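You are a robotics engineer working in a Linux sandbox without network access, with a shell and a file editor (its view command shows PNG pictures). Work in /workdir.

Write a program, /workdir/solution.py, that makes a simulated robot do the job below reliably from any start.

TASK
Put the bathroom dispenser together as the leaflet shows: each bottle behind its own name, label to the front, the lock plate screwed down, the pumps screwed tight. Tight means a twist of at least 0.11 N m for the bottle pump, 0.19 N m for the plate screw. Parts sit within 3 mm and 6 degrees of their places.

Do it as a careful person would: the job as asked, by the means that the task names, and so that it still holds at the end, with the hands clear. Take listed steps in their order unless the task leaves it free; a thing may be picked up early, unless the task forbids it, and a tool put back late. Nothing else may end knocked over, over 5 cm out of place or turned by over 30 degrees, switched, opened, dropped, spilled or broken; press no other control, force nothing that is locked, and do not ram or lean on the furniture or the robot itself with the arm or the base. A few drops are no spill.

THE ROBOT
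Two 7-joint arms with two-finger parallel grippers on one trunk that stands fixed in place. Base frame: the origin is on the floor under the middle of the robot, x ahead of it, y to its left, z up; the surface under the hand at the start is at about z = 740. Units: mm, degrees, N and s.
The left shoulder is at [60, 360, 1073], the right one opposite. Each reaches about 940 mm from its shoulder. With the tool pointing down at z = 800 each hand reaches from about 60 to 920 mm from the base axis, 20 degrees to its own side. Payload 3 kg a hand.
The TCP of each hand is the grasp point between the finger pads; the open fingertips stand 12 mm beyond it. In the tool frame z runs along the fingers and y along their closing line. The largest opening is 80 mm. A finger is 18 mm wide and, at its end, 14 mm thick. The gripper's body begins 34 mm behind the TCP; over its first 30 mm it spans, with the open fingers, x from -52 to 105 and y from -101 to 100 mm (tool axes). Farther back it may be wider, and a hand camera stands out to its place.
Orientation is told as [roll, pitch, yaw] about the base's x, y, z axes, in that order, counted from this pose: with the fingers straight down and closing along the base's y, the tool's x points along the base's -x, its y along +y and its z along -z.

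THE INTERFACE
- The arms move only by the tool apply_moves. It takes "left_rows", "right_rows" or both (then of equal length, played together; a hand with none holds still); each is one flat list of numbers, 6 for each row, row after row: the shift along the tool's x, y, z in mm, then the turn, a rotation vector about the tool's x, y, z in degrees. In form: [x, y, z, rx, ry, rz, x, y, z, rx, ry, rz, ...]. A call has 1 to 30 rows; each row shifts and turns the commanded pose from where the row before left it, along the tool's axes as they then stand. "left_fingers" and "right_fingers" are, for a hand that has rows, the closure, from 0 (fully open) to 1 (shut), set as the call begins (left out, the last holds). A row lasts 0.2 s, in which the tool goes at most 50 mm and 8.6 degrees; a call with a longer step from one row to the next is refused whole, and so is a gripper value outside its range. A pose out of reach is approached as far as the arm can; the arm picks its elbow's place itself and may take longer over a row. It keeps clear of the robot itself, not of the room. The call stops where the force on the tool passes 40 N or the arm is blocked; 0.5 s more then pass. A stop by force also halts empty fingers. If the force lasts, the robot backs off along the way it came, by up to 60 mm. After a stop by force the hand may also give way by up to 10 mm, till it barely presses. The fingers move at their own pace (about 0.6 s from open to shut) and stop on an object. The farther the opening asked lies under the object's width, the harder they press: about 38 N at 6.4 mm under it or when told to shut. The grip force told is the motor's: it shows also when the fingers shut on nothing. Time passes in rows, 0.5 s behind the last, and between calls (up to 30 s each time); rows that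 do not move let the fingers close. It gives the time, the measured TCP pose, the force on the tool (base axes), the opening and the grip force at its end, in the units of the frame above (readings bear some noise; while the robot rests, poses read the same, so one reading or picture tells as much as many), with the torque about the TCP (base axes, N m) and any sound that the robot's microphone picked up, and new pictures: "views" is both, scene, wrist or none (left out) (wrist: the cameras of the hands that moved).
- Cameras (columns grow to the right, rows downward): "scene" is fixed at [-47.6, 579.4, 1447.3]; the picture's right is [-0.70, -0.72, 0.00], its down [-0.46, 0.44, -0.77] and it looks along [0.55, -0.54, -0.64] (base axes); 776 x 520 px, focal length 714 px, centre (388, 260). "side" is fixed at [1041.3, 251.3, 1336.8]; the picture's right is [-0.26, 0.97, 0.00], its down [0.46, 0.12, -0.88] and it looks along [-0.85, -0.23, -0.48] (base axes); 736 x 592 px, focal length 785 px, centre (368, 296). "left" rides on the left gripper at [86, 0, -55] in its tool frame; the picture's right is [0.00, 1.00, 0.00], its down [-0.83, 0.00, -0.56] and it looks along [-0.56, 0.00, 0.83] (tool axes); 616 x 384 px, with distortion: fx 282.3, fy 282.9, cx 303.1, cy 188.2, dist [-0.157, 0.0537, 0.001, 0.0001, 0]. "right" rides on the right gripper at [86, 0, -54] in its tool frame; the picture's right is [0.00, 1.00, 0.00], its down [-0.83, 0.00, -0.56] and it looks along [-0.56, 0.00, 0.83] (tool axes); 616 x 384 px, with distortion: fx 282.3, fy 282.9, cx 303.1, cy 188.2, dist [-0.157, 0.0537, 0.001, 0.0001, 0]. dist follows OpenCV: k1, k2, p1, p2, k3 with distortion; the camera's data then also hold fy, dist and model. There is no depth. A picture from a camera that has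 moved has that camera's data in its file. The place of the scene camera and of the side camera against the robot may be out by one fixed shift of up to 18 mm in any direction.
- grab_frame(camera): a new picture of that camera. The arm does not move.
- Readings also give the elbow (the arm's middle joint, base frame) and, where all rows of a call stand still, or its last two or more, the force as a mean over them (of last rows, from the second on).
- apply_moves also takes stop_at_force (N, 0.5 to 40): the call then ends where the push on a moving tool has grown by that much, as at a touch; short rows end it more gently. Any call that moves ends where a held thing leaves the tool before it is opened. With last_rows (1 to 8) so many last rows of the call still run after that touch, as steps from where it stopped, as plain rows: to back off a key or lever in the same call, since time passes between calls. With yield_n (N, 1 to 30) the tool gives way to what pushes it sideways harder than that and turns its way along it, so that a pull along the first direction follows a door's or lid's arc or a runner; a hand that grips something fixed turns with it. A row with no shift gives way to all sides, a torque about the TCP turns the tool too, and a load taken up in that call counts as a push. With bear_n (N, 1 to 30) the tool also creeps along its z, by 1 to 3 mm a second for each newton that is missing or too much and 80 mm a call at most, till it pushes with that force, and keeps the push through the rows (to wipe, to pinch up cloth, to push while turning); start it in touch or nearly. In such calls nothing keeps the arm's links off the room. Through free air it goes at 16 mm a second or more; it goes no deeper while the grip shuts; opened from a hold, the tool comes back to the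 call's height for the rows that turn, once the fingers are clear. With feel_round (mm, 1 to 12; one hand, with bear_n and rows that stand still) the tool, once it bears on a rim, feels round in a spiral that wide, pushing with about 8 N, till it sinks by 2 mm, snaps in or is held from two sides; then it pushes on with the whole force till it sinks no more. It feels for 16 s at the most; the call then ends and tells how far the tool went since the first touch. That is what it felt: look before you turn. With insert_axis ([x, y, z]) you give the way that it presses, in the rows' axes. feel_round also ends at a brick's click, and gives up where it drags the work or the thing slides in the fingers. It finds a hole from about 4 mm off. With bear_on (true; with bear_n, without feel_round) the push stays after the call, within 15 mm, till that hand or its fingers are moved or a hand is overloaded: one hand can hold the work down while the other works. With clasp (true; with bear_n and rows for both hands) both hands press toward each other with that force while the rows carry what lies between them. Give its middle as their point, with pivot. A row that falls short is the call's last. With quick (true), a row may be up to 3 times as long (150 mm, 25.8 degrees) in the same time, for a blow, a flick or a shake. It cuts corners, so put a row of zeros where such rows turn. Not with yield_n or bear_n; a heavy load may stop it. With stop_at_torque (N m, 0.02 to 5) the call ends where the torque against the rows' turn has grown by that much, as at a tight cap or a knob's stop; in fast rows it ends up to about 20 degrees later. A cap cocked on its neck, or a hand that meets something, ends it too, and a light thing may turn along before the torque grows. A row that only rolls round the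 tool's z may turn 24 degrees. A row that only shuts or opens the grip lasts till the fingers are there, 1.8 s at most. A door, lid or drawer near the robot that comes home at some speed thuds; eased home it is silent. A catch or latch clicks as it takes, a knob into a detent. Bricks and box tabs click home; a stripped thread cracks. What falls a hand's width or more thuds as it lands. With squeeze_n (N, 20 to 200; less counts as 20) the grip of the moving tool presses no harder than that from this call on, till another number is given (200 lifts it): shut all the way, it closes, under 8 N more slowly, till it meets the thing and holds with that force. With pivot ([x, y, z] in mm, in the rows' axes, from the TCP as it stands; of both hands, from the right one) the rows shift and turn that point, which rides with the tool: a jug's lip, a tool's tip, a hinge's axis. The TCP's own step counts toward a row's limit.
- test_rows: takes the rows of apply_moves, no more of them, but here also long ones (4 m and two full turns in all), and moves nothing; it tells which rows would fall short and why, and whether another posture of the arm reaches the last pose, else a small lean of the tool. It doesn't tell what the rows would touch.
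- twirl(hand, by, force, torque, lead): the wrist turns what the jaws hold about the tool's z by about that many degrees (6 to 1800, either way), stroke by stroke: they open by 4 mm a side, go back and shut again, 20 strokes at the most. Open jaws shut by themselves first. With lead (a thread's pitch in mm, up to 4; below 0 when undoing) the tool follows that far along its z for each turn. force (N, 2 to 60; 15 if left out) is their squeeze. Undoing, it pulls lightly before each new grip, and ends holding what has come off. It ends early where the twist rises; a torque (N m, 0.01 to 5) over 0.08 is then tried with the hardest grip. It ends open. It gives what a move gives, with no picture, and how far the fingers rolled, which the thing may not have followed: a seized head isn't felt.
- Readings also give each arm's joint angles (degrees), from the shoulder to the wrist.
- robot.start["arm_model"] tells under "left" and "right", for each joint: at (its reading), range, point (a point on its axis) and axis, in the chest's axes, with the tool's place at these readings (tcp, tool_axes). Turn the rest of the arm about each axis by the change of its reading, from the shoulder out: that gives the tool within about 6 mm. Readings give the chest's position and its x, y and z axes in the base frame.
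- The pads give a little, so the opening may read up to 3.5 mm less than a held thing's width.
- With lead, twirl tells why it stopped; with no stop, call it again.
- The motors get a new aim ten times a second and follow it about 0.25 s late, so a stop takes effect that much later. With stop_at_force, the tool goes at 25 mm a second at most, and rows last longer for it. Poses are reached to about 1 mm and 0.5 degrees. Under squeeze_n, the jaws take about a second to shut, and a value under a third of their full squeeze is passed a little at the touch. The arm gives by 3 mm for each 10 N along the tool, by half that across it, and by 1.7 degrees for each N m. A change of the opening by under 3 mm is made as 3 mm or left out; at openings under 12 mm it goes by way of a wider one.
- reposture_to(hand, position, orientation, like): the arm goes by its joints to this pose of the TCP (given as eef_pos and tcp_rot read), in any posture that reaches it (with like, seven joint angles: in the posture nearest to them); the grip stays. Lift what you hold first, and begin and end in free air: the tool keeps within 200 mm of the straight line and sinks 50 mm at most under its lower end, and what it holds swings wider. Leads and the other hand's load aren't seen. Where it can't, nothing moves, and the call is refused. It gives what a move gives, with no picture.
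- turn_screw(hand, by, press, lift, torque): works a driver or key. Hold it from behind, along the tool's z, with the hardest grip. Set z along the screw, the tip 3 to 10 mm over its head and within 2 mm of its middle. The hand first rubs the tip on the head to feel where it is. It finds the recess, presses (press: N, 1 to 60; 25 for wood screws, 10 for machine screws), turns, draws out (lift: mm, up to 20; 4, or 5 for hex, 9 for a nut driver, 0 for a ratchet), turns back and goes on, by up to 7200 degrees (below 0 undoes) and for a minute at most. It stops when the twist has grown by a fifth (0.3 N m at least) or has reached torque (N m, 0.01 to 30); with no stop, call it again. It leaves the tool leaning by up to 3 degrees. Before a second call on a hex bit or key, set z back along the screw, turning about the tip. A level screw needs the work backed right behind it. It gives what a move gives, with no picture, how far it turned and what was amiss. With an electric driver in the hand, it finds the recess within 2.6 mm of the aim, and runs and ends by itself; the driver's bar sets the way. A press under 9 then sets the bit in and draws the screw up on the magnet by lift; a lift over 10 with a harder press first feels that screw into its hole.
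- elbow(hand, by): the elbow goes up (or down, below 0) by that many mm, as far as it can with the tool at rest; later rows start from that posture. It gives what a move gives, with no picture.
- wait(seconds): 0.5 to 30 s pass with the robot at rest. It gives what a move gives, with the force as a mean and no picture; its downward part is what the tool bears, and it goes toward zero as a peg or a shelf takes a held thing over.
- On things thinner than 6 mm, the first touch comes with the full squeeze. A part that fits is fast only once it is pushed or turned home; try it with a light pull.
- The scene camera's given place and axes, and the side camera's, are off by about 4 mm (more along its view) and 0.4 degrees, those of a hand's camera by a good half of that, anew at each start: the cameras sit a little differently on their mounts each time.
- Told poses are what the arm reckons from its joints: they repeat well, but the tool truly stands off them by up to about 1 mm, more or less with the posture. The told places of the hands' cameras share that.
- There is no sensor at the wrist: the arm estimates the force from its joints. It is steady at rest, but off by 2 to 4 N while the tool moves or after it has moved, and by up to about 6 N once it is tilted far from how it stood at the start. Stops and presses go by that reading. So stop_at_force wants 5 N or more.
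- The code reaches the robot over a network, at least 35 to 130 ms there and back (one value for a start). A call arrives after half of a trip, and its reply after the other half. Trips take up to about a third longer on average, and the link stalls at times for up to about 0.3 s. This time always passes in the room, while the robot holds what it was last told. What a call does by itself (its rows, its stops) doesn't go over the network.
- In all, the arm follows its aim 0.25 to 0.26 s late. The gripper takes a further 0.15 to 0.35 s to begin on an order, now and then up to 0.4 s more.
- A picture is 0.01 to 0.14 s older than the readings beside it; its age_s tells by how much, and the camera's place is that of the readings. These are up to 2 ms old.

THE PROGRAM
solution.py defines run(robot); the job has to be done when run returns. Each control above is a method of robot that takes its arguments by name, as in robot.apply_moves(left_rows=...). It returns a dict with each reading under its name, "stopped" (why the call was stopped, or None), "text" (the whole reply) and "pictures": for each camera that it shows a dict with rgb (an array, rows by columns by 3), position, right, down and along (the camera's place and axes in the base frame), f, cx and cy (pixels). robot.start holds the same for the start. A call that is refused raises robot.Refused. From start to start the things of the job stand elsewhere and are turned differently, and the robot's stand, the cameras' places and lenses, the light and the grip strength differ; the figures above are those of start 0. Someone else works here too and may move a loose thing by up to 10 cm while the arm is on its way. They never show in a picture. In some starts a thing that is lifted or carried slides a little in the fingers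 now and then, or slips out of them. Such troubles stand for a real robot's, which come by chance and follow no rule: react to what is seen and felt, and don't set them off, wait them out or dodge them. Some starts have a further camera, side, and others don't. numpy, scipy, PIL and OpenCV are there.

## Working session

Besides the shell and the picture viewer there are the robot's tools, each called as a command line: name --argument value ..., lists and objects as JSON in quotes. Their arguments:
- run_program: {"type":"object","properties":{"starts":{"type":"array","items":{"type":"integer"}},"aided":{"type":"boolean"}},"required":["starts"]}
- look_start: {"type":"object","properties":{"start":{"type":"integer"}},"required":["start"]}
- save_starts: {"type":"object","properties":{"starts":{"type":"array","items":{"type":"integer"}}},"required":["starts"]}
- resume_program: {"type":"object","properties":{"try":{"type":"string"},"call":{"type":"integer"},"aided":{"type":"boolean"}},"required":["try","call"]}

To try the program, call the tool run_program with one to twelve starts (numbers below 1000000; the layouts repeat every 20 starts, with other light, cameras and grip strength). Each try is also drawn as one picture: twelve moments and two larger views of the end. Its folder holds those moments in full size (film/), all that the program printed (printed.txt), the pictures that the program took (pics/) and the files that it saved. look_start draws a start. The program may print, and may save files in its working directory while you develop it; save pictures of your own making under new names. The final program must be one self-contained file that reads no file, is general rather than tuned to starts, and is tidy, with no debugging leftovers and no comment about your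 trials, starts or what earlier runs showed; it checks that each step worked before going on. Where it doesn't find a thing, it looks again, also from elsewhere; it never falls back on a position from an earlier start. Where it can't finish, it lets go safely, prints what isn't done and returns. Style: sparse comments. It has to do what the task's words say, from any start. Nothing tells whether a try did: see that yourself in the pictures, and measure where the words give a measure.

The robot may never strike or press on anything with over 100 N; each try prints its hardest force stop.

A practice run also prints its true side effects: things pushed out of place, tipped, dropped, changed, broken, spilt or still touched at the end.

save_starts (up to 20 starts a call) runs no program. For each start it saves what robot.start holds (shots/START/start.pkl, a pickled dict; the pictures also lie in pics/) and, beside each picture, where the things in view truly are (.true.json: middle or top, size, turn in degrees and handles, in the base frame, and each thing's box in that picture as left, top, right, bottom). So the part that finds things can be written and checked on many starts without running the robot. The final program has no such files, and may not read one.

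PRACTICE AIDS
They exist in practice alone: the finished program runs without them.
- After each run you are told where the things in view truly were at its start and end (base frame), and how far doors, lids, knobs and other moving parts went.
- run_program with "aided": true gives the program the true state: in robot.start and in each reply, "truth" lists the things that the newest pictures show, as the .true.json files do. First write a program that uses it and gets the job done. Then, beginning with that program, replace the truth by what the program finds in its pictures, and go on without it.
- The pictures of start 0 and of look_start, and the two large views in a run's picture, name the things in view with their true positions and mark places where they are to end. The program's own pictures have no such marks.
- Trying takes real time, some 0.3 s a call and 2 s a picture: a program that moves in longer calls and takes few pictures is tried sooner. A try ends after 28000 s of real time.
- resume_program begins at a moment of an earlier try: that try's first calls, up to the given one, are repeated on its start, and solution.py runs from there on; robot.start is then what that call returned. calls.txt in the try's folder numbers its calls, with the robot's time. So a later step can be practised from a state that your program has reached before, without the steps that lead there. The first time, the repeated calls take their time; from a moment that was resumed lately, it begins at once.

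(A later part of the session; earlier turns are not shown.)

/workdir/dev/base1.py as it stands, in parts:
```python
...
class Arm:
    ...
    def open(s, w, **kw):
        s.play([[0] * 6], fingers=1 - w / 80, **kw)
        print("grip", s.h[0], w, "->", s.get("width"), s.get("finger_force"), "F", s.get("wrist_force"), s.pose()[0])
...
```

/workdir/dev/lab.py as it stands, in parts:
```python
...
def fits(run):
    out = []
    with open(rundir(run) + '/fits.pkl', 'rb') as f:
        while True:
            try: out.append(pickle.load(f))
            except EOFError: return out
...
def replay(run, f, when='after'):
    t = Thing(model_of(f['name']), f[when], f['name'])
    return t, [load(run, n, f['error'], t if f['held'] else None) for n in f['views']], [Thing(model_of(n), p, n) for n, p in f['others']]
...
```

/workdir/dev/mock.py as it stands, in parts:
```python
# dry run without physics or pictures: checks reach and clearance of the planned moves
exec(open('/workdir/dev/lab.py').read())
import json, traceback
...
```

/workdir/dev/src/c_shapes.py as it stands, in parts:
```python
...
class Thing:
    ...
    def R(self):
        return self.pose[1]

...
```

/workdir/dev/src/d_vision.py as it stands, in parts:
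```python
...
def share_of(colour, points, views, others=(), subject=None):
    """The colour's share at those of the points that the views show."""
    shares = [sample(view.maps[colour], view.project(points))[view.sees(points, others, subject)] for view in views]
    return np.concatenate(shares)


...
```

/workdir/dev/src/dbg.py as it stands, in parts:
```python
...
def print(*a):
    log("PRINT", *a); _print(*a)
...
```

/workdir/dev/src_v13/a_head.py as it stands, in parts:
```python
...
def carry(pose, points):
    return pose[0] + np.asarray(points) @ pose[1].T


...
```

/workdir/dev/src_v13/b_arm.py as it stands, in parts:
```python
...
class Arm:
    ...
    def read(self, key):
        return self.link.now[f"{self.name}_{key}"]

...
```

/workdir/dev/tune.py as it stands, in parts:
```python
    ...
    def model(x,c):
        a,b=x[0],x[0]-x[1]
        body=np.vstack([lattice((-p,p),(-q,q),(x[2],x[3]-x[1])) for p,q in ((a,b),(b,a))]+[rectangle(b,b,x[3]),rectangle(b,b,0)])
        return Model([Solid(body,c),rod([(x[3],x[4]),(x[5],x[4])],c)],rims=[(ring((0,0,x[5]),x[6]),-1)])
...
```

View /workdir/viz/m1.png

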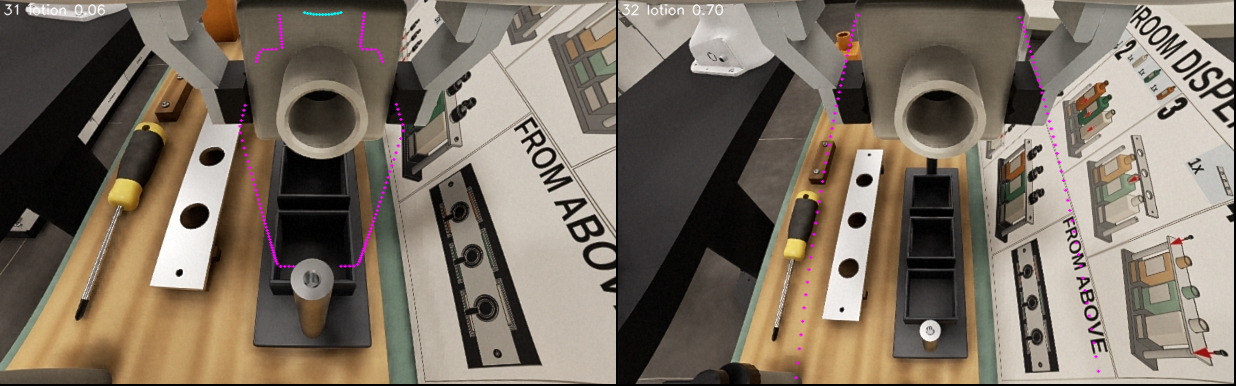

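```bash
cd /workdir; cat dev/src/d_vision.py
```

```text
# ---------------------------------------------------------------- vision

# log(green / red) and log(blue / green), counted from the board's wood
HUES = {"wood": (0, 0), "shadow": (-0.08, -0.15), "plain": (0.21, 0.37), "table": (0.41, 0.28),
        "green": (0.66, 0.15), "orange": (-0.17, -0.42), "yellow": (0.15, -0.24)}
PAD_THICKNESS = 9.4
GOOD_MATCH, SURE_MATCH = 0.45, 0.72
PRINTED = 0.09
NEAR, WIDE = (6, 4, 3, 2, 2), (12, 9, 6, 4, 3, 2, 2)


def ramp(value, low, high):
    return np.clip((value - low) / (high - low), 0, 1)


def sample(image, pixels):
    shape = pixels.shape[:-1]
    flat = np.float32(pixels).reshape(-1, 2)
    pad = np.vstack([flat, np.zeros((256 - len(flat) % 256, 2), np.float32)]).reshape(-1, 256, 2)
    values = cv2.remap(image, pad, None, cv2.INTER_LINEAR, borderMode=cv2.BORDER_REPLICATE)
    return values.reshape(-1, *image.shape[2:])[:len(flat)].reshape(shape + image.shape[2:])


def camera_pose(picture):
    axes = np.column_stack([picture[k] for k in ("right", "down", "along")])
    return vec(*picture["position"]), Rotation.from_matrix(axes).as_matrix()


class Lens:
    """One hand's camera, with what is learned about it: the error of its mount, and how it sees the wood."""

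    def __init__(self, picture, tool):
        self.mount = compose(inverse(tool), camera_pose(picture))
        self.focal, self.centre = vec(picture["f"], picture.get("fy", picture["f"])), vec(picture["cx"], picture["cy"])
        self.distortion = picture.get("dist", [0] * 5)
        self.size = vec(*picture["rgb"].shape[1::-1])
        self.error = np.zeros(6)
        self.wood = None

    def project(self, local):
        depth = np.maximum(local[..., 2], 0.4 * np.linalg.norm(local, axis=-1))
        x, y = local[..., 0] / depth, local[..., 1] / depth
        k1, k2, p1, p2, k3 = self.distortion
        r2 = x * x + y * y
        gain = 1 + r2 * (k1 + r2 * (k2 + r2 * k3))
        x, y = x * gain + 2 * p1 * x * y + p2 * (r2 + 2 * x * x), y * gain + p1 * (r2 + 2 * y * y) + 2 * p2 * x * y
        return np.stack([x, y], -1) * self.focal + self.centre


class Sight:
    """What a hand's camera takes in with the tool at a pose. `moving` maps things in the way to their poses."""

    def __init__(self, lens, tool, opening, moving):
        self.lens, self.opening = lens, opening
        self.hand = Thing(gripper(round(opening), False), tool)
        self.moving = {thing: Thing(thing.model, pose) for thing, pose in moving.items()}

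    @property
    def eye(self):
        return compose(compose(self.hand.pose, self.lens.mount), (self.lens.error[:3], spin(self.lens.error[3:])))

    def project(self, points):
        origin, axes = self.eye
        return self.lens.project((points - origin) @ axes)

    def framed(self, pixels, margin=3):
        return np.all((pixels > margin) & (pixels < self.lens.size - margin), axis=-1)

    def blinds(self, others, subject=None):
        moving = [copy for thing, copy in self.moving.items() if thing is not subject]
        return [self.hand, *moving, *(thing for thing in others if thing is not subject)]

    def sees(self, points, others=(), subject=None, grow=1.0):
        seen, origin = self.framed(self.project(points)), self.eye[0]
        for thing in self.blinds(others, subject):
            if seen.any():
                seen[seen] = ~thing.hides(origin, points[seen], grow)
        return seen


class View(Sight):
    """A picture, with a map for each colour."""

    def __init__(self, picture, lens, tool, opening, moving):
        super().__init__(lens, (tool[0], camera_pose(picture)[1] @ lens.mount[1].T), opening, moving)
        smooth = cv2.GaussianBlur(np.float32(picture["rgb"]), (0, 0), 0.8) + 3
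        red, green, blue = smooth.transpose(2, 0, 1)
        warm = (green > 0.6 * red) & (green < 0.88 * red) & (blue > 0.45 * green) & (blue < 0.78 * green) & (red > 50)
        if lens.wood is None or warm.mean() > 0.2:
            lens.wood = np.median(smooth[warm], axis=0) if warm.any() else vec(150, 115, 74)
        self.rgb = np.float32(smooth / lens.wood[1])
        logs = np.log(smooth / lens.wood)
        self.shade = np.float32(logs[..., 1])
        a, b = logs[..., 1] - logs[..., 0], logs[..., 2] - logs[..., 1]
        cost = np.stack([2 * (a - u) ** 2 + (b - v) ** 2 for u, v in HUES.values()]) / 0.04
        odds = np.exp(cost.min(0) - cost)
        black, hues = ramp(-self.shade, 1.1, 1.5), dict(zip(HUES, odds / odds.sum(0)))
        maps = {name: share * (1 - black) for name, share in hues.items()}
        maps["steel"] = ramp(a + b, 0.06, 0.36) * (1 - hues["green"])
        maps["wood"] += maps.pop("shadow")
        maps["dark"] = np.maximum(maps["plain"] * ramp(-self.shade, 0.0, 0.5), black)
        maps["light"] = maps["plain"] * ramp(self.shade, -0.3, 0.15)
        maps["grey"] = maps["plain"] + black
        self.maps = {name: np.float32(share) for name, share in maps.items()}

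    def open_area(self, others, colour, level):
        """Where the picture can show a colour at a height: not behind known things, nor in front of like ones."""
        area = np.ones(self.shade.shape, np.uint8)
        for thing in self.blinds(others):
            for solid in thing.model.solids:
                corners = carry(thing.pose, solid.corners)
                if not alike(solid.colour, colour):
                    if corners[:, 2].max() < level:
                        continue
                    corners[:, 2] = np.maximum(corners[:, 2], level)
                pixels = self.project(np.vstack([corners, (corners + corners[::-1]) / 2]))
                if solid is not PALM and self.framed(pixels, -150).any():
                    cv2.fillConvexPoly(area, cv2.convexHull(np.int32(pixels)), 0)
        return np.float32(cv2.erode(area, np.ones((3, 3), np.uint8)))


def alike(colour, other):
    pair = {colour, other}
    return colour is None or colour == other != "wood" or pair <= {"light", "grey", "dark", "steel"} and pair != {"light", "dark"}


def share_of(colour, points, views, others=(), subject=None):
    """The colour's share at those of the points that the views show."""
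    shares = [sample(view.maps[colour], view.project(points))[view.sees(points, others, subject)] for view in views]
    return np.concatenate(shares)


def lettering(view, points):
    """How much dark print a grid of points shows."""
    patch = sample(view.shade, view.project(points))
    return float(np.percentile(cv2.morphologyEx(patch, cv2.MORPH_BLACKHAT, np.ones((9, 9))), 92))


def search(model, stances, views, centre, half, others, fineness=50):
    """Slides the model's spots over the level plane through `centre`. Returns three (score, pose) for each stance."""
    colours, weights, points = zip(*[(colour, weight / len(points), point)
                                     for colour, weight, points in model.spots for point in points])
    radius = np.linalg.norm(points, axis=1).max()
    cell = float(np.clip(radius / fineness, 1.5, 5))
    pad = int(radius / cell) + 2
    nx, ny = (2 * int(h / cell) + 1 for h in half)
    grid = lattice(np.arange(nx + 2 * pad) - nx // 2 - pad, np.arange(ny + 2 * pad) - ny // 2 - pad, 0) * cell
    grid = grid.reshape(nx + 2 * pad, -1, 3) + centre

    @lru_cache(None)
    def layer(colour, z):
        total, count = 0.03, 0.1
        for view in views:
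            pixels = view.project(grid + Z * z)
            seen = sample(view.open_area(others, colour, centre[2] + z), pixels) * view.framed(pixels)
            total, count = total + seen * sample(view.maps[colour], pixels), count + seen
        return np.float32(total / count)

    found = []
    for tilt, height, yaws in stances:
        tilted = np.array(points) @ tilt.T
        layers = [np.float32(weight) * layer(colour, 3 * round((height + z) / 3)) for colour, weight, z in zip(colours, weights, tilted[:, 2])]
        scores = np.zeros((len(yaws), nx, ny), np.float32)
        for score, yaw in zip(scores, yaws):
            for values, (i, j) in zip(layers, np.int32(np.rint(pad + tilted @ spin(Z * yaw)[:2].T / cell)).tolist()):
                score += values[i:i + nx, j:j + ny]
        top = scores.max(0)
        found.append([])
        for _ in range(3):
            i, j = np.unravel_index(top.argmax(), top.shape)
            found[-1].append((top[i, j], (grid[i + pad, j + pad] + Z * height, spin(Z * yaws[scores[:, i, j].argmax()]) @ tilt)))
            cv2.circle(top, (int(j), int(i)), 4, -9, -1)
    return found


def outline(thing, view, others=()):
    """Visible points of a thing's edges in its own frame, their outward directions in the picture, their tones."""
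    pose = thing.pose
    to_camera = compose(inverse(view.eye), pose)
    eye = inverse(to_camera)[0]
    loops = [(rim, tone, None) for rim, tone in (*thing.model.rims, *thing.model.details * (norm(eye) < 150))]
    for solid in thing.model.solids:
        local = carry(to_camera, solid.corners)
        if solid.outlined and local[:, 2].min() > 5:
            hull = cv2.convexHull(np.float32(1000 * local[:, :2] / local[:, 2:]), returnPoints=False)[:, 0]
            against_room = thing.crosswise and solid.tone != STEEL
            loops.append((solid.corners[hull], 0 if against_room else solid.tone, solid))
    found = [(np.zeros((0, 3)), np.zeros((0, 2)), np.zeros(0))]
    for loop, tone, owner in loops:
        loop = np.vstack([loop, loop[:1]])
        pixels = view.lens.project(carry(to_camera, loop))
        run = np.concatenate([[0], np.cumsum(np.linalg.norm(np.diff(pixels, axis=0), axis=1))])
        n = int(np.clip(run[-1] / 3, 16, 150))
        marks = (np.arange(n) + 0.5) / n * run[-1]
        points, before, after = (np.column_stack([np.interp((marks + d) % run[-1], run, loop[:, k]) for k in range(3)])
                                 for d in (0, -1, 1))
        along = unit(view.lens.project(carry(to_camera, after)) - view.lens.project(carry(to_camera, before)) + 1e-9)
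        turning = np.sign(np.sum(pixels[:-1, 0] * pixels[1:, 1] - pixels[1:, 0] * pixels[:-1, 1]))
        keep = np.ones(n, bool)
        for solid in thing.model.solids:
            if solid is not owner:
                same = owner is not None and solid.colour == owner.colour
                keep &= ~solid.crossed(eye, points, far=9 if same else 1, grow=0.6 if same else -0.3)
        found.append((points[keep], turning * along[keep, ::-1] * (1, -1), np.full(keep.sum(), tone)))
    points, outward, tones = (np.concatenate(column) for column in zip(*found))
    seen = view.sees(carry(pose, points), others, thing)
    return points[seen], outward[seen], tones[seen]


def seams(view):
    """The outline of the lines where the black pads meet the fingers."""
    y = view.opening / 2 + PAD_THICKNESS
    points = np.vstack([lattice(np.linspace(-7, 6, 16), (-y, y), -5), lattice(9, (-y, y), np.linspace(-3, 8, 16))])
    ahead = points + np.repeat([X, -Z], 32, axis=0)
    along = unit(view.project(carry(view.hand.pose, ahead)) - view.project(carry(view.hand.pose, points)))
    across = along[:, ::-1] * (1, -1)
    return points, across * np.sign(across[:, :1] * points[:, 1:2]), -np.ones(len(points))


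def nearest_edges(view, pixels, outward, tones, reach):
    """For each outline point: how far off the likeliest edge lies, and how strong it is."""
    steps = np.arange(-reach - 1, reach + 1.01, 0.5)
    profiles = [sample(image, pixels[:, None] + steps[:, None] * outward[:, None]) for image in (view.rgb, view.maps["steel"])]
    drop, steel = (profile[:, :-2] - profile[:, 2:] for profile in profiles)
    contrast = np.linalg.norm(drop, axis=-1)
    kinds = {1: 1.3 * drop[..., 2], -1: -0.8 * (drop[..., 0] + drop[..., 1]), STEEL: steel + contrast / 4,
             SHINY: np.maximum(1.3 * drop[..., 2], 0.4 * steel + contrast / 4)}
    strength = np.select([tones[:, None] == tone for tone in kinds], list(kinds.values()), contrast)
    left, middle, right = strength[:, :-2], strength[:, 1:-1], strength[:, 2:]
    peaks = np.where((middle >= left) & (middle >= right), np.maximum(middle, 0), 0)
    k = (np.sqrt(peaks) * np.exp(-0.5 * (steps[2:-2] / reach) ** 2)).argmax(1)
    rows = np.arange(len(k))
    left, middle, right = left[rows, k], middle[rows, k], right[rows, k]
    between = np.clip((right - left) / (2 * (2 * middle - left - right) + 1e-6), -0.5, 0.5)
    return steps[2:-2][k] + 0.5 * between, peaks[rows, k]


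def fit(thing, views, others=(), play=FLAT, frame=LEVEL, reaches=NEAR, lens=None):
    """Moves a thing till its edges lie on those in the views. Returns how well they match, from 0 to 1.

    `play` is how far it may shift and turn along the frame's axes. With `lens`, that one's mount is corrected too.
    """
    p, R = thing.pose
    spread = np.concatenate([play, [2, 2, 4, 0.3, 0.3, 0.3] if lens else []])
    free = np.flatnonzero(spread)
    x = np.concatenate([np.zeros(6), lens.error if lens else []])

    def misses(x):
        thing.pose = p + frame @ x[:3], spin(frame @ x[3:6]) @ R
        if lens:
            lens.error = x[6:].copy()
        return np.concatenate([((view.project(carry(owner.pose, points)) - edges) * outward).sum(1)
                               for owner, view, points, outward, edges in pairs])

    for reach in reaches:
        seen = [(thing, view, *outline(thing, view, others)) for view in views]
        count = sum(len(entry[2]) for entry in seen)
        if lens:
            seen += [(view.hand, view, *seams(view)) for view in views]
        pairs, weights = [], []
        for owner, view, points, outward, tones in seen:
            world = carry(owner.pose, points)
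            near = 170 / np.linalg.norm(world - view.eye[0], axis=1, keepdims=True)
            pixels, zoom = view.project(world), np.clip(near, 1, 3 if owner is thing else 1)
            offset, strength = nearest_edges(view, pixels, outward * zoom, tones, reach)
            pairs.append((owner, view, points, outward / zoom, pixels + offset[:, None] * outward * zoom))
            weights.append(ramp(strength, 0.02, 0.10))
        weights, miss = np.concatenate(weights), misses(x)
        J = np.column_stack([(misses(x + 0.01 * np.eye(len(x))[k]) - miss) / 0.01 for k in free])
        step, stiffness = np.zeros(len(free)), spread[free] ** -2.0
        for _ in range(6):
            w = weights / (1 + ((miss + J @ step) / (0.3 * reach)) ** 2)
            step = -np.linalg.solve(J.T * w @ J + np.diag(stiffness), J.T * w @ miss + stiffness * x[free])
        x[free] += step
        good = weights * (np.abs(misses(x)) < 1.2)
    colours = [share for colour, weight, points in thing.model.spots if weight > 0 and (colour != "wood" or thing.model is BOARD)
               for share in share_of(colour, carry(thing.pose, points), views, others, thing)]
    thing.support = good[:count].sum()
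    thing.match = thing.support / max(count, 10) * ramp((sum(colours) + 0.3) / (len(colours) + 1), 0.08, 0.3)
    return thing.match


class Patch:
    """A part of a picture at two pixels to the mm, as a map of what stands out from its ground."""

    def __init__(self, view, centre, half, others):
        self.view, self.scale = view, 2 * norm(centre - view.eye[0]) / view.lens.focal[0]
        self.corner = view.project(centre) - half / self.scale
        rows, columns = np.indices((2 * half + 1,) * 2)
        pixels = self.corner + np.stack([columns, rows], -1) / self.scale
        logs = np.log(sample(view.rgb, pixels))
        plates = [other for other in others if other.model is PLATE and other.contains([centre - Z * 7], -6)]
        if plates:
            top = np.zeros(rows.shape, np.uint8)
            cv2.fillConvexPoly(top, np.int32(self.project(carry(plates[0].pose, rectangle(21, 133, PLATE_THICKNESS)))), 1)
            bright = cv2.morphologyEx(np.where(top, logs[..., 1], -9), cv2.MORPH_CLOSE, np.ones((25, 25)))
            found = top * ramp(bright - logs[..., 1], 0.15, 0.6)
        else:
            paler, finer = self.relief(logs[..., 2] - logs[..., 0], 51), self.relief(logs[..., 1], 21)
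            found = np.minimum(1, ramp(paler, 0.02, 0.25) + ramp(np.abs(finer), 0.03, 0.4))
        found *= sample(view.open_area(others, "wood", centre[2]), pixels) * view.framed(pixels)
        grain = 0.1 * ((rows + columns) % 2)  # keeps faint marks from correlating well
        self.map = np.float32(found + grain)

    @staticmethod
    def relief(image, size):
        coded = np.uint8(np.clip(128 + 100 * (image - np.median(image)), 0, 255))
        return (np.float32(coded) - cv2.medianBlur(coded, size)) / 100

    def project(self, points):
        return (self.view.project(points) - self.corner) * self.scale

    def likeness(self, thing, places, half=28):
        """How well the thing's shape fits with its middle at each place."""
        shape = np.zeros((2 * half + 1,) * 2, np.uint8)
        for solid in thing.model.solids:
            corners = self.project(carry(thing.pose, solid.corners)) - self.project(thing.middle) + half
            cv2.fillConvexPoly(shape, cv2.convexHull(np.int32(16 * corners)), 255, cv2.LINE_8, 4)
        scores = cv2.matchTemplate(self.map, cv2.GaussianBlur(np.float32(shape), (0, 0), 1), cv2.TM_CCOEFF_NORMED)
        return sample(scores, self.project(places) - half)


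def fit_area(thing, views, others):
    """Like `fit`, for a thing that is too small and shiny to go by its edges."""
    patches = [Patch(view, thing.middle, 56, others) for view in views if view.sees(thing.marks, others, thing).mean() > 0.6]
    places, best = thing.middle + lattice(*[np.arange(-9, 9.1, 0.5)] * 2, 0), (0, thing.pose)
    for turn in range(-180, 180, 5 if thing.lies else 360) if patches else ():
        R = spin(Z * turn * thing.lies) @ thing.R
        ghost = Thing(thing.model, (thing.middle - R @ thing.model.middle, R))
        scores = np.mean([patch.likeness(ghost, places) for patch in patches], axis=0)
        scores -= 0.08 * (thing.found and thing.lies and abs(turn) > 45)
        if scores.max() > best[0]:
            best = scores.max(), (places[scores.argmax()] - R @ thing.model.middle, R)
    thing.match, thing.pose = ramp(best[0], 0.45, 0.95), best[1]
    return thing.match


def shank_offset(screw, view):
    """How far to one side the shank of a screw in the fingers shows against the bright plate."""
    across = np.linspace(-3.4, 3.4, 18)
    points = carry(screw.pose, lattice(0, 0, range(-15, -10)))[:, None] + across[:, None] * view.hand.R[:, 1]
    shade = sample(view.shade, view.project(points)).mean(0)
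    return np.average(across, weights=ramp(shade.max() - shade, 0.15, 0.6) + 1e-3)


def tip_of(guess, axis, view):
    """Where the screwdriver's black tip shows. Its shaft mirrors the board, and may be darker or paler than that."""
    ray = unit(guess - view.eye[0])
    across = unit(np.cross(axis, ray))
    v, u = np.mgrid[-11:17.1:0.25, -14:14.1:0.25]
    points = guess + u[..., None] * across + v[..., None] * np.cross(across, ray)
    patch = sample(view.shade, view.project(points))
    v, u = np.mgrid[-3:9.1:0.25, -6:6.1:0.25]
    bit = np.abs(u) < np.minimum(2.7, 1.6 * v + 0.4)
    shapes = [cv2.GaussianBlur(np.float32(bit & part), (0, 0), 3) for part in (v > 2.8, v < 2.8)]
    basis, scales = np.linalg.qr(np.reshape([np.ones_like(u), u, v, *shapes], (5, -1)).T)
    shaft, cap = (cv2.matchTemplate(patch, np.float32(basis[:, k] * np.sign(scales[k, k])).reshape(u.shape), cv2.TM_CCORR)
                  for k in (3, 4))
    i, j = np.unravel_index(np.hypot(shaft, 1.5 * np.minimum(cap, 0)).argmax(), cap.shape)
    if cap[i, j] > -3:
        raise Trouble("the screwdriver's bit does not show where it should")
    return points[12 + i, 24 + j]


def centre_of(model, guess, view, name, least=GOOD_MATCH):
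    """Where a round top or hole is, whose height is known."""
    top = Thing(model, upright(guess), name)
    if fit(top, [view], (), vec(4, 4, 0, 0, 0, 0)) < least:
        raise Trouble(f"the {name} does not show where it should")
    return top.p
```

```bash
cd /workdir; cat dev/src/f_finder.py; cat dev/lab.py | head -70
```

```text
# ---------------------------------------------------------------- finding things

class Finder:
    """Knows the parts of the job, and finds them with the hands' cameras."""

    def __init__(self, link):
        self.scene = scene = Scene()
        self.hands = self.right, self.left = Hand(link, "right", scene), Hand(link, "left", scene)
        self.left.other, self.right.other = self.right, self.left
        self.board = scene.board
        self.holder, self.plate = scene.add(HOLDER, "holder"), scene.add(PLATE, "lock plate")
        self.driver = scene.add(DRIVER, "screwdriver")
        self.bottles = [scene.add(model, f"{name} bottle") for name, model in BOTTLES.items()]
        self.screws = [scene.add(SCREW, "screw") for _ in POSTS]
        self.pumps = [scene.add(PUMP, "pump") for _ in POCKETS]
        self.pocket, self.labelled = {}, set()

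    def survey(self):
        for hand in self.hands:
            hand.park()
        overviews = self.find_board()
        self.place_leaflet(overviews)
        for hand, zones in ((self.right, [(-220, self.pumps)]),
                            (self.left, [(230, self.bottles), (70, [self.driver, *self.screws])])):
            overviews += self.calibrate(hand)
            self.place_leaflet(overviews)
            views = []
            for y, things in zones:
                centre = self.board.at(0, y, 0)
                views += self.scan(hand, centre)
                for thing in things:
                    thing.pose = upright(centre)
                    self.spot(thing, views, centre, (160, 190))
            for bottle in self.bottles:
                if bottle.found and not bottle.lies and self.scene.refit(bottle, views) > GOOD_MATCH:
                    self.judge_label(bottle, views)
        self.read_tags()

    def overview(self, hand, at):
        hand.other.park()
        return hand.view_from(hand.viewpoint(at, 470, 0, 22))

    def find_board(self):
        for hand, y in ((self.right, -80), (self.left, 120), (self.right, -250), (self.left, -40)):
            centre = vec(480, y, self.scene.floor)
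            views = [self.overview(hand, centre)]
            if self.spot(self.board, views, centre, (220, 260)):
                self.scene.fixtures.found = True
                if all(self.spot(thing, views, self.board.p, (150, 340)) for thing in (self.holder, self.plate)):
                    return views
        raise Trouble("the board with the holder and the plate was not found")

    def place_leaflet(self, views):
        """It stands behind the board, more or less to one side."""
        leaflet, stance = self.scene.leaflet, Stance(self.board.R, 0, (0,))
        _, leaflet.pose = search(LEAFLET, [stance], views, self.board.p, (0, 120), self.scene.resting(leaflet))[0][0]
        leaflet.found = True

    def calibrate(self, hand):
        """Corrects the camera's mount from views of the plate from opposite sides, and returns them."""
        for _ in range(3):
            views = [self.overview(hand, self.plate.p)]
            if self.scene.refit(self.plate, views) < GOOD_MATCH / 2:
                self.spot(self.plate, views, self.board.p, (150, 340))
            views += [hand.view_from(hand.viewpoint(self.plate.at(20, 0, 10), 240, yaw)) for yaw in (0, -170 * hand.side)]
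            height = self.plate.p[2]
            if fit(self.plate, views, self.scene.resting(), FLAT + vec(0, 0, 5, 0, 0, 0), LEVEL,
                   (8, 6, 4, 3, 2, 2, 2), hand.lens) > GOOD_MATCH:
                rise = (self.plate.p[2] - height) * (1 if hand is self.right else 0.5)
                self.plate.pose = at_height(self.plate.p, height), self.plate.R
                self.scene.floor += rise
                for thing in (self.board, *self.scene.things):
                    if not thing.carrier:
                        thing.pose = thing.p + Z * rise, thing.R
                for thing in (self.board, self.holder):
                    self.scene.refit(thing, views)
                return views
            hand.lens.error = np.zeros(6)
        raise Trouble(f"the {hand.name} camera did not show the plate clearly")

    def read_tags(self):
        """Gives each bottle the pocket whose name tag has its colour."""
        tags = {y: carry(self.holder.pose, NAME_TAG + (-0.5, y, 0)) for y in POCKETS}
        hand = self.looker(self.holder.p)
        views = [hand.look_at(np.vstack(list(tags.values())), self.holder, facing=-self.holder.R[:, 0])]
        share = {(bottle, y): share_of(bottle.model.solids[0].colour, tags[y], views).mean()
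                 for bottle in self.bottles for y in POCKETS}
        order = max(itertools.permutations(POCKETS), key=lambda ys: sum(share[pair] for pair in zip(self.bottles, ys)))
        self.pocket = dict(zip(self.bottles, order))

    def looker(self, point):
        """The hand that is to look at a point. The other one makes room."""
        def effort(hand):
            busy = hand.load and hand.side * (point - self.board.p)[1] < 170
            return norm(point - hand.shoulder) + 350 * bool(busy) + 0.2 * norm(point - hand.aim[0])

        hand = min(self.hands, key=effort)
        hand.other.park()
        return hand

    def scan(self, hand, centre):
        area = centre + lattice(np.linspace(-120, 120, 5), np.linspace(-100, 100, 5), 15)
        views = []
        for _ in range(3):
            views.append(hand.look_at(area, unlike=views, distances=(280, 330)))
        return views

    def seats(self, thing):
        """The places made for a thing."""
        if thing in self.pumps:
            seats = [self.board.seat(*at, STAND_HEIGHT + PUMP_STANDING) for at in STANDS]
            return seats + [bottle.seat(0, 0, BOTTLE_HEIGHT + PUMP_LOOSE) for bottle in self.bottles
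                            if bottle.carrier is self.holder]
        if thing in self.screws:
            seats = [self.board.seat(*at, BLOCK_HEIGHT + SCREW_HEAD) for at in SCREW_HOLES]
            return seats + [self.plate.seat(0, y, PLATE_THICKNESS + SCREW_LOOSE) for y in POSTS if self.plate.carrier is self.holder]
        if thing in self.bottles:
            return [self.holder.seat(0, y, POCKET_FLOOR) for y in POCKETS]
        return [self.holder.seat(0, 0, POST_HEIGHT)] if thing is self.plate else []

    def is_free(self, place, thing):
        """Whether no other thing of this kind is at the place."""
        kind = next((kind for kind in (self.bottles, self.screws, self.pumps) if thing in kind), ())
        return not any(other in kind and norm(other.p - place.p) < 9 for other in self.scene.resting(thing))

    def can_rest(self, thing, others):
        """Whether a loose thing's pose is borne by something, and not inside anything."""
        above = self.scene.over_ground(thing.corners)
        borne = above < 5 or Obstacles(others).clearance(thing.model, thing.pose) < 5
        return borne and above > -14 and not any(other.contains(thing.marks, 3) for other in others)

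    def spot(self, thing, views, centre, half=(220, 140), tumbled=False):
        """Searches the views for a thing: in its seats, on the board, perhaps askew. Returns whether it shows."""
        best = GOOD_MATCH, thing.carrier, thing.local
        thing.found = False
        self.labelled.discard(thing)
        others = [other for other in self.scene.resting() if not other.rides_on(thing)]
        look = partial(search, thing.model, views=views, centre=at_height(centre, self.scene.floor), half=half, others=others)

        def guesses():
            seats = [seat for seat in self.seats(thing) if np.all(np.abs(seat.p - centre)[:2] < half)]
            yield [(seat.carrier, seat.pose) for seat in seats if self.is_free(seat, thing)], False
            if thing in self.screws and self.plate.carrier is self.holder:
                tilt, height, _ = SCREW.stances[1]
                places = carry(self.plate.pose, lattice((-13, 0, 13), np.linspace(-128, 128, 17), PLATE_THICKNESS + height))
                yield [(None, (place - tilt @ SCREW.middle * (1, 1, 0), tilt)) for place in places], False
            for rank in zip(*look(thing.model.stances)):
                yield [(None, pose) for _, pose in rank], False
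            if tumbled and thing.model not in (HOLDER, SCREW):
                ranked = sorted(itertools.chain(*look(thing.model.tumbles, fineness=30)), key=lambda entry: -entry[0])
                yield [(None, pose) for _, pose in ranked[:24]], True

        for poses, askew in guesses():
            for thing.carrier, pose in poses:
                thing.pose = pose
                if askew:
                    match = fit(thing, views, others, ASKEW, reaches=WIDE) - 0.1
                else:
                    match = self.scene.refit(thing, views)
                match -= 0.2 * thing.suspect
                if match > best[0] and self.is_free(thing, thing) and (
                        norm(thing.p - pose[0]) < 12 if thing.carrier else self.can_rest(thing, others)):
                    best = match, thing.carrier, thing.local
            if best[0] > SURE_MATCH:
                break
        thing.match, thing.carrier, thing.local = best
        thing.found = thing.match > GOOD_MATCH
        return thing.found

    def confirm(self, thing):
        """Looks at a thing where it should be. Returns whether it is there."""
        hand, views = self.looker(thing.p), []
        for _ in range(2):
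            views.append(hand.look_at(thing.marks, thing, views))
            if self.scene.shows(thing, views[-1:]) and thing.match > GOOD_MATCH + 0.2 * thing.suspect:
                return True
        return False

    def find(self, thing):
        if not (thing.held or thing.found and self.confirm(thing) or self.look_for(thing)):
            thing.found = False
            raise Trouble(f"the {thing.name} was not found")
        if thing in self.pumps and thing.fallen and not thing.held:
            self.read_nozzle(thing)
        if thing is self.driver and not thing.held:
            thing.pose = thing.p, thing.R @ spin(Z * thing.roll)

    def look_for(self, thing):
        thing.found = False
        zones = sorted((self.board.at(0, y, 0) for y in (-220, 0, 220)), key=lambda zone: norm(zone - thing.p))
        return any(self.spot(thing, self.scan(self.looker(centre), centre), centre, tumbled=True) and self.confirm(thing)
                   for centre in [at_height(thing.middle, self.scene.floor), *zones])

    def read_nozzle(self, pump):
        """Finds where a pump's nozzle points. Returns how far that is turned from where it was thought to."""
        hand, views, before = self.looker(pump.p), [], pump.R
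        for pitches in [(0, -14)] * 3 if pump.fallen else [(12, 5)] * 2:
            views.append(hand.look_at(ring(pump.at(0, 0, 25), 28), pump, views, distances=(180,), pitches=pitches))
        if not self.scene.shows(pump, views):
            raise Trouble("the pump is not where it was")
        nozzles = [Thing(NOZZLE, (pump.p, pump.R @ spin(Z * turn))) for turn in range(0, 360, 4)]
        nozzles = [nozzle for nozzle in nozzles if self.scene.over_ground(nozzle.corners) > -2] or nozzles[:1]
        for nozzle in nozzles:
            fit(nozzle, views, self.scene.resting(pump) * pump.fallen, vec(0, 0, 0, 0, 0, 2), pump.R, (2, 2))
        pump.pose = max(nozzles, key=lambda nozzle: nozzle.match).pose
        return heading(before.T @ pump.R[:, 0])

    def faces(self, bottle, views):
        """For each side of a bottle that the views show, how much print it bears."""
        found = {}
        for yaw, view in itertools.product(SIDES, views):
            pose = compose(bottle.pose, upright((0, 0, 0), yaw))
            points = carry(pose, LABEL)
            few = points[::4, ::4].reshape(-1, 3)
            facing = unit(few.mean(0) - view.eye[0]) @ pose[1][:, 0]
            if facing > 0.3 and view.sees(few, self.scene.resting(), bottle).mean() > 0.9:
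                found[yaw] = max(found.get(yaw, 0), lettering(view, points))
        return found

    def judge_label(self, bottle, views):
        """Turns a bottle's frame so that the label is on its -x side, if the views tell. Returns the unseen sides."""
        faces = self.faces(bottle, views)
        unseen = [yaw for yaw in SIDES if yaw not in faces]
        printed = max(faces.values(), default=0) > PRINTED
        if printed or len(unseen) <= 1:
            yaw = max(faces, key=faces.get) if printed or not unseen else unseen[0]
            bottle.pose = compose(bottle.pose, upright((0, 0, 0), yaw))
            self.labelled.add(bottle)
        return unseen

    def look_at_side(self, bottle, yaw):
        pose = compose(bottle.pose, upright((0, 0, 0), yaw))
        points = carry(pose, LABEL[::6, ::6].reshape(-1, 3))
        return self.looker(bottle.p).look_at(points, bottle, facing=-pose[1][:, 0])

    def read_label(self, bottle):
        views, unseen = [], SIDES
        for yaw in sorted(SIDES, key=lambda yaw: abs(wrap(bottle.yaw + yaw - 180))):
            if bottle not in self.labelled and yaw in unseen:
                views.append(self.look_at_side(bottle, yaw))
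                unseen = self.judge_label(bottle, views)
        if bottle not in self.labelled:
            bottle.pose = compose(bottle.pose, upright((0, 0, 0), unseen[0]))
            self.labelled.add(bottle)
# offline bench: loads the sources and the views and fits that a dev run saved
import os; os.environ['OMP_NUM_THREADS']='1'; os.environ['OPENBLAS_NUM_THREADS']='1'
import glob, pickle, sys, time
import numpy as np
np.set_printoptions(suppress=True, precision=2, linewidth=220)
SRC = sorted(glob.glob('/workdir/dev/src/[a-z]_*.py'))
exec(compile(''.join(open(f).read() for f in SRC), 'src', 'exec'), globals())
def model_of(name):
    if name.endswith(' bottle'): return BOTTLES[name[:-7]]
    return {'board': BOARD, 'stands': FIXTURES, 'leaflet': LEAFLET, 'holder': HOLDER, 'lock plate': PLATE, 'screwdriver': DRIVER, 'screw': SCREW, 'pump': PUMP, 'post': POST_TOP, 'neck': MOUTH, 'screw hole': HOLE}[name]
def rundir(r): return sorted(glob.glob(f'/workdir/runs/{r}*'))[-1] if '_' in str(r) else sorted(glob.glob(f'/workdir/runs/*_start{r}'))[-1]
def fits(run):
    out = []
    with open(rundir(run) + '/fits.pkl', 'rb') as f:
        while True:
            try: out.append(pickle.load(f))
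            except EOFError: return out
def load(run, n, error=None, subject=None):
    d = pickle.load(open(f'{rundir(run)}/v{n:03d}.pkl', 'rb')); pic = dict(d['pic'], rgb=cv2.imread(f'{rundir(run)}/v{n:03d}.png')[:, :, ::-1].copy())
    lens = Lens(pic, d['tool']); lens.mount, lens.wood, lens.error = d['mount'], d['wood'], d['error'] if error is None else error
    moving = {Thing(gripper(round(d['other'][1])), d['other'][0]): d['other'][0]}
    for name, pose in d['loads']: moving[subject if subject is not None and subject.name == name else Thing(model_of(name), pose, name)] = pose
    v = View(pic, lens, d['tool'], d['width'], moving); v.raw, v.n, v.truth = pic['rgb'], n, d['truth']
    return v
def replay(run, f, when='after'):
    t = Thing(model_of(f['name']), f[when], f['name'])
    return t, [load(run, n, f['error'], t if f['held'] else None) for n in f['views']], [Thing(model_of(n), p, n) for n, p in f['others']]
def grid(ims, cols, out, sc=1):
    H = max(i.shape[0] for i in ims); W = max(i.shape[1] for i in ims); rows = (len(ims) + cols - 1) // cols
    M = np.zeros((rows * (H + 2), cols * (W + 2), 3), np.uint8)
    for k, i in enumerate(ims):
        if i.ndim == 2: i = np.dstack([i] * 3)
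        M[k // cols * (H + 2):k // cols * (H + 2) + i.shape[0], k % cols * (W + 2):k % cols * (W + 2) + i.shape[1]] = i
    if sc != 1: M = cv2.resize(M, None, fx=sc, fy=sc, interpolation=cv2.INTER_AREA if sc < 1 else cv2.INTER_CUBIC)
    cv2.imwrite('/workdir/viz/' + out, M[:, :, ::-1])
def draw(view, things, sc=2, crop=None, others=(), size=None, text='', gain=1):
    im = cv2.resize(np.uint8(np.clip(view.raw * float(gain), 0, 255)), None, fx=sc, fy=sc, interpolation=cv2.INTER_CUBIC)
    for t in things:
        P, n, tone = outline(t, view, [o for o in (*things, *others) if o is not t])
        for u, k in zip(view.project(carry(t.pose, P)), tone):
            cv2.circle(im, tuple(np.int32(((u + .5) * sc - .5) * 16)), 14, {0: (255, 0, 255), 1: (255, 0, 0), -1: (0, 255, 255), 2: (0, 255, 0), 3: (255, 0, 0)}[int(k)], -1, cv2.LINE_AA, 4)
    if crop is not None:
        u = np.int32(view.project(vec(*crop)) * sc); w, h = size or (300, 300)
        im = np.pad(im, ((2000, 2000), (2000, 2000), (0, 0)))[2000 + u[1] - h // 2:2000 + u[1] + h // 2, 2000 + u[0] - w // 2:2000 + u[0] + w // 2]
    im = np.ascontiguousarray(im[::-1, ::-1])
    if text: cv2.putText(im, text, (3, 14), cv2.FONT_HERSHEY_SIMPLEX, 0.45, (255, 255, 255), 1, cv2.LINE_AA)
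    return im
def classes(view):
    col = dict(wood=(150, 100, 40), table=(150, 220, 200), green=(0, 200, 0), orange=(255, 100, 0), yellow=(255, 255, 0), dark=(0, 0, 200), light=(255, 255, 255))
    return np.uint8(np.clip(sum(view.maps[k][..., None] * vec(*c) for k, c in col.items()), 0, 255) * (0.5 + 0.5 * view.open_area([])[..., None]))[::-1, ::-1]
def resid(thing, view, others=(), reach=2):
    p, o, t = outline(thing, view, others); px = view.project(carry(thing.pose, p)); off, s = nearest_edges(view, px, o, t, reach)
    return p, off * np.linalg.norm(carry(thing.pose, p) - view.eye[0], axis=1) / 282, s
```

```bash
cd /workdir; cat > /tmp/t1.py <<'E'
exec(open('/workdir/dev/lab.py').read())
F=[f for f in fits('057_start94') if 32 in f['views']]
print(len(F))
out=[]
for f in F:
    if f['match']>0.3:
        t,vs,o=replay('057_start94',f)
        w=share_of('wood',carry(t.pose,t.model.cloud),vs,(),t)
        out.append((f['match'],w.mean(),len(w),t.p,np.degrees(np.arccos(t.R[2,2]))))
for e in sorted(out,key=lambda e:-e[0])[:15]: print('%.2f wood %.2f n %d'%e[:3],e[3],'%.0f'%e[4])
E
python /tmp/t1.py; grep -n "cloud" dev/src/c_shapes.py; sed -n 1,200p dev/src/c_shapes.py | grep -n "in_hand\|SLID\|IN_" 
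```

```text
9
0.70 wood 0.16 n 846 [ 567.15 -354.32 1029.64] 79
0.58 wood 0.08 n 792 [ 565.07 -153.2  1021.19] 75
0.42 wood 0.24 n 1061 [ 566.81 -310.77  941.05] 23
0.35 wood 0.20 n 952 [ 565.91 -230.78  958.35] 17
0.33 wood 0.25 n 1064 [ 566.44 -287.47  930.44] 15
87:    def cloud(self):
164:        cloud = self.model.cloud
165:        return carry(self.pose, cloud[np.linspace(0, len(cloud) - 1, 40).astype(int)])
54:SLID = vec(3, 0.2, 3, 0.2, 4, 0.3)
55:IN_OTHER_HAND = vec(4, 3, 4, 0.5, 4, 0.5)
66:                 standing=FLAT, in_hand=(SLID,), rolls=(0,), doubles=(), details=(), makeshifts=()):
69:        self.standing, self.in_hand, self.rolls, self.doubles = standing, in_hand, rolls, doubles
```

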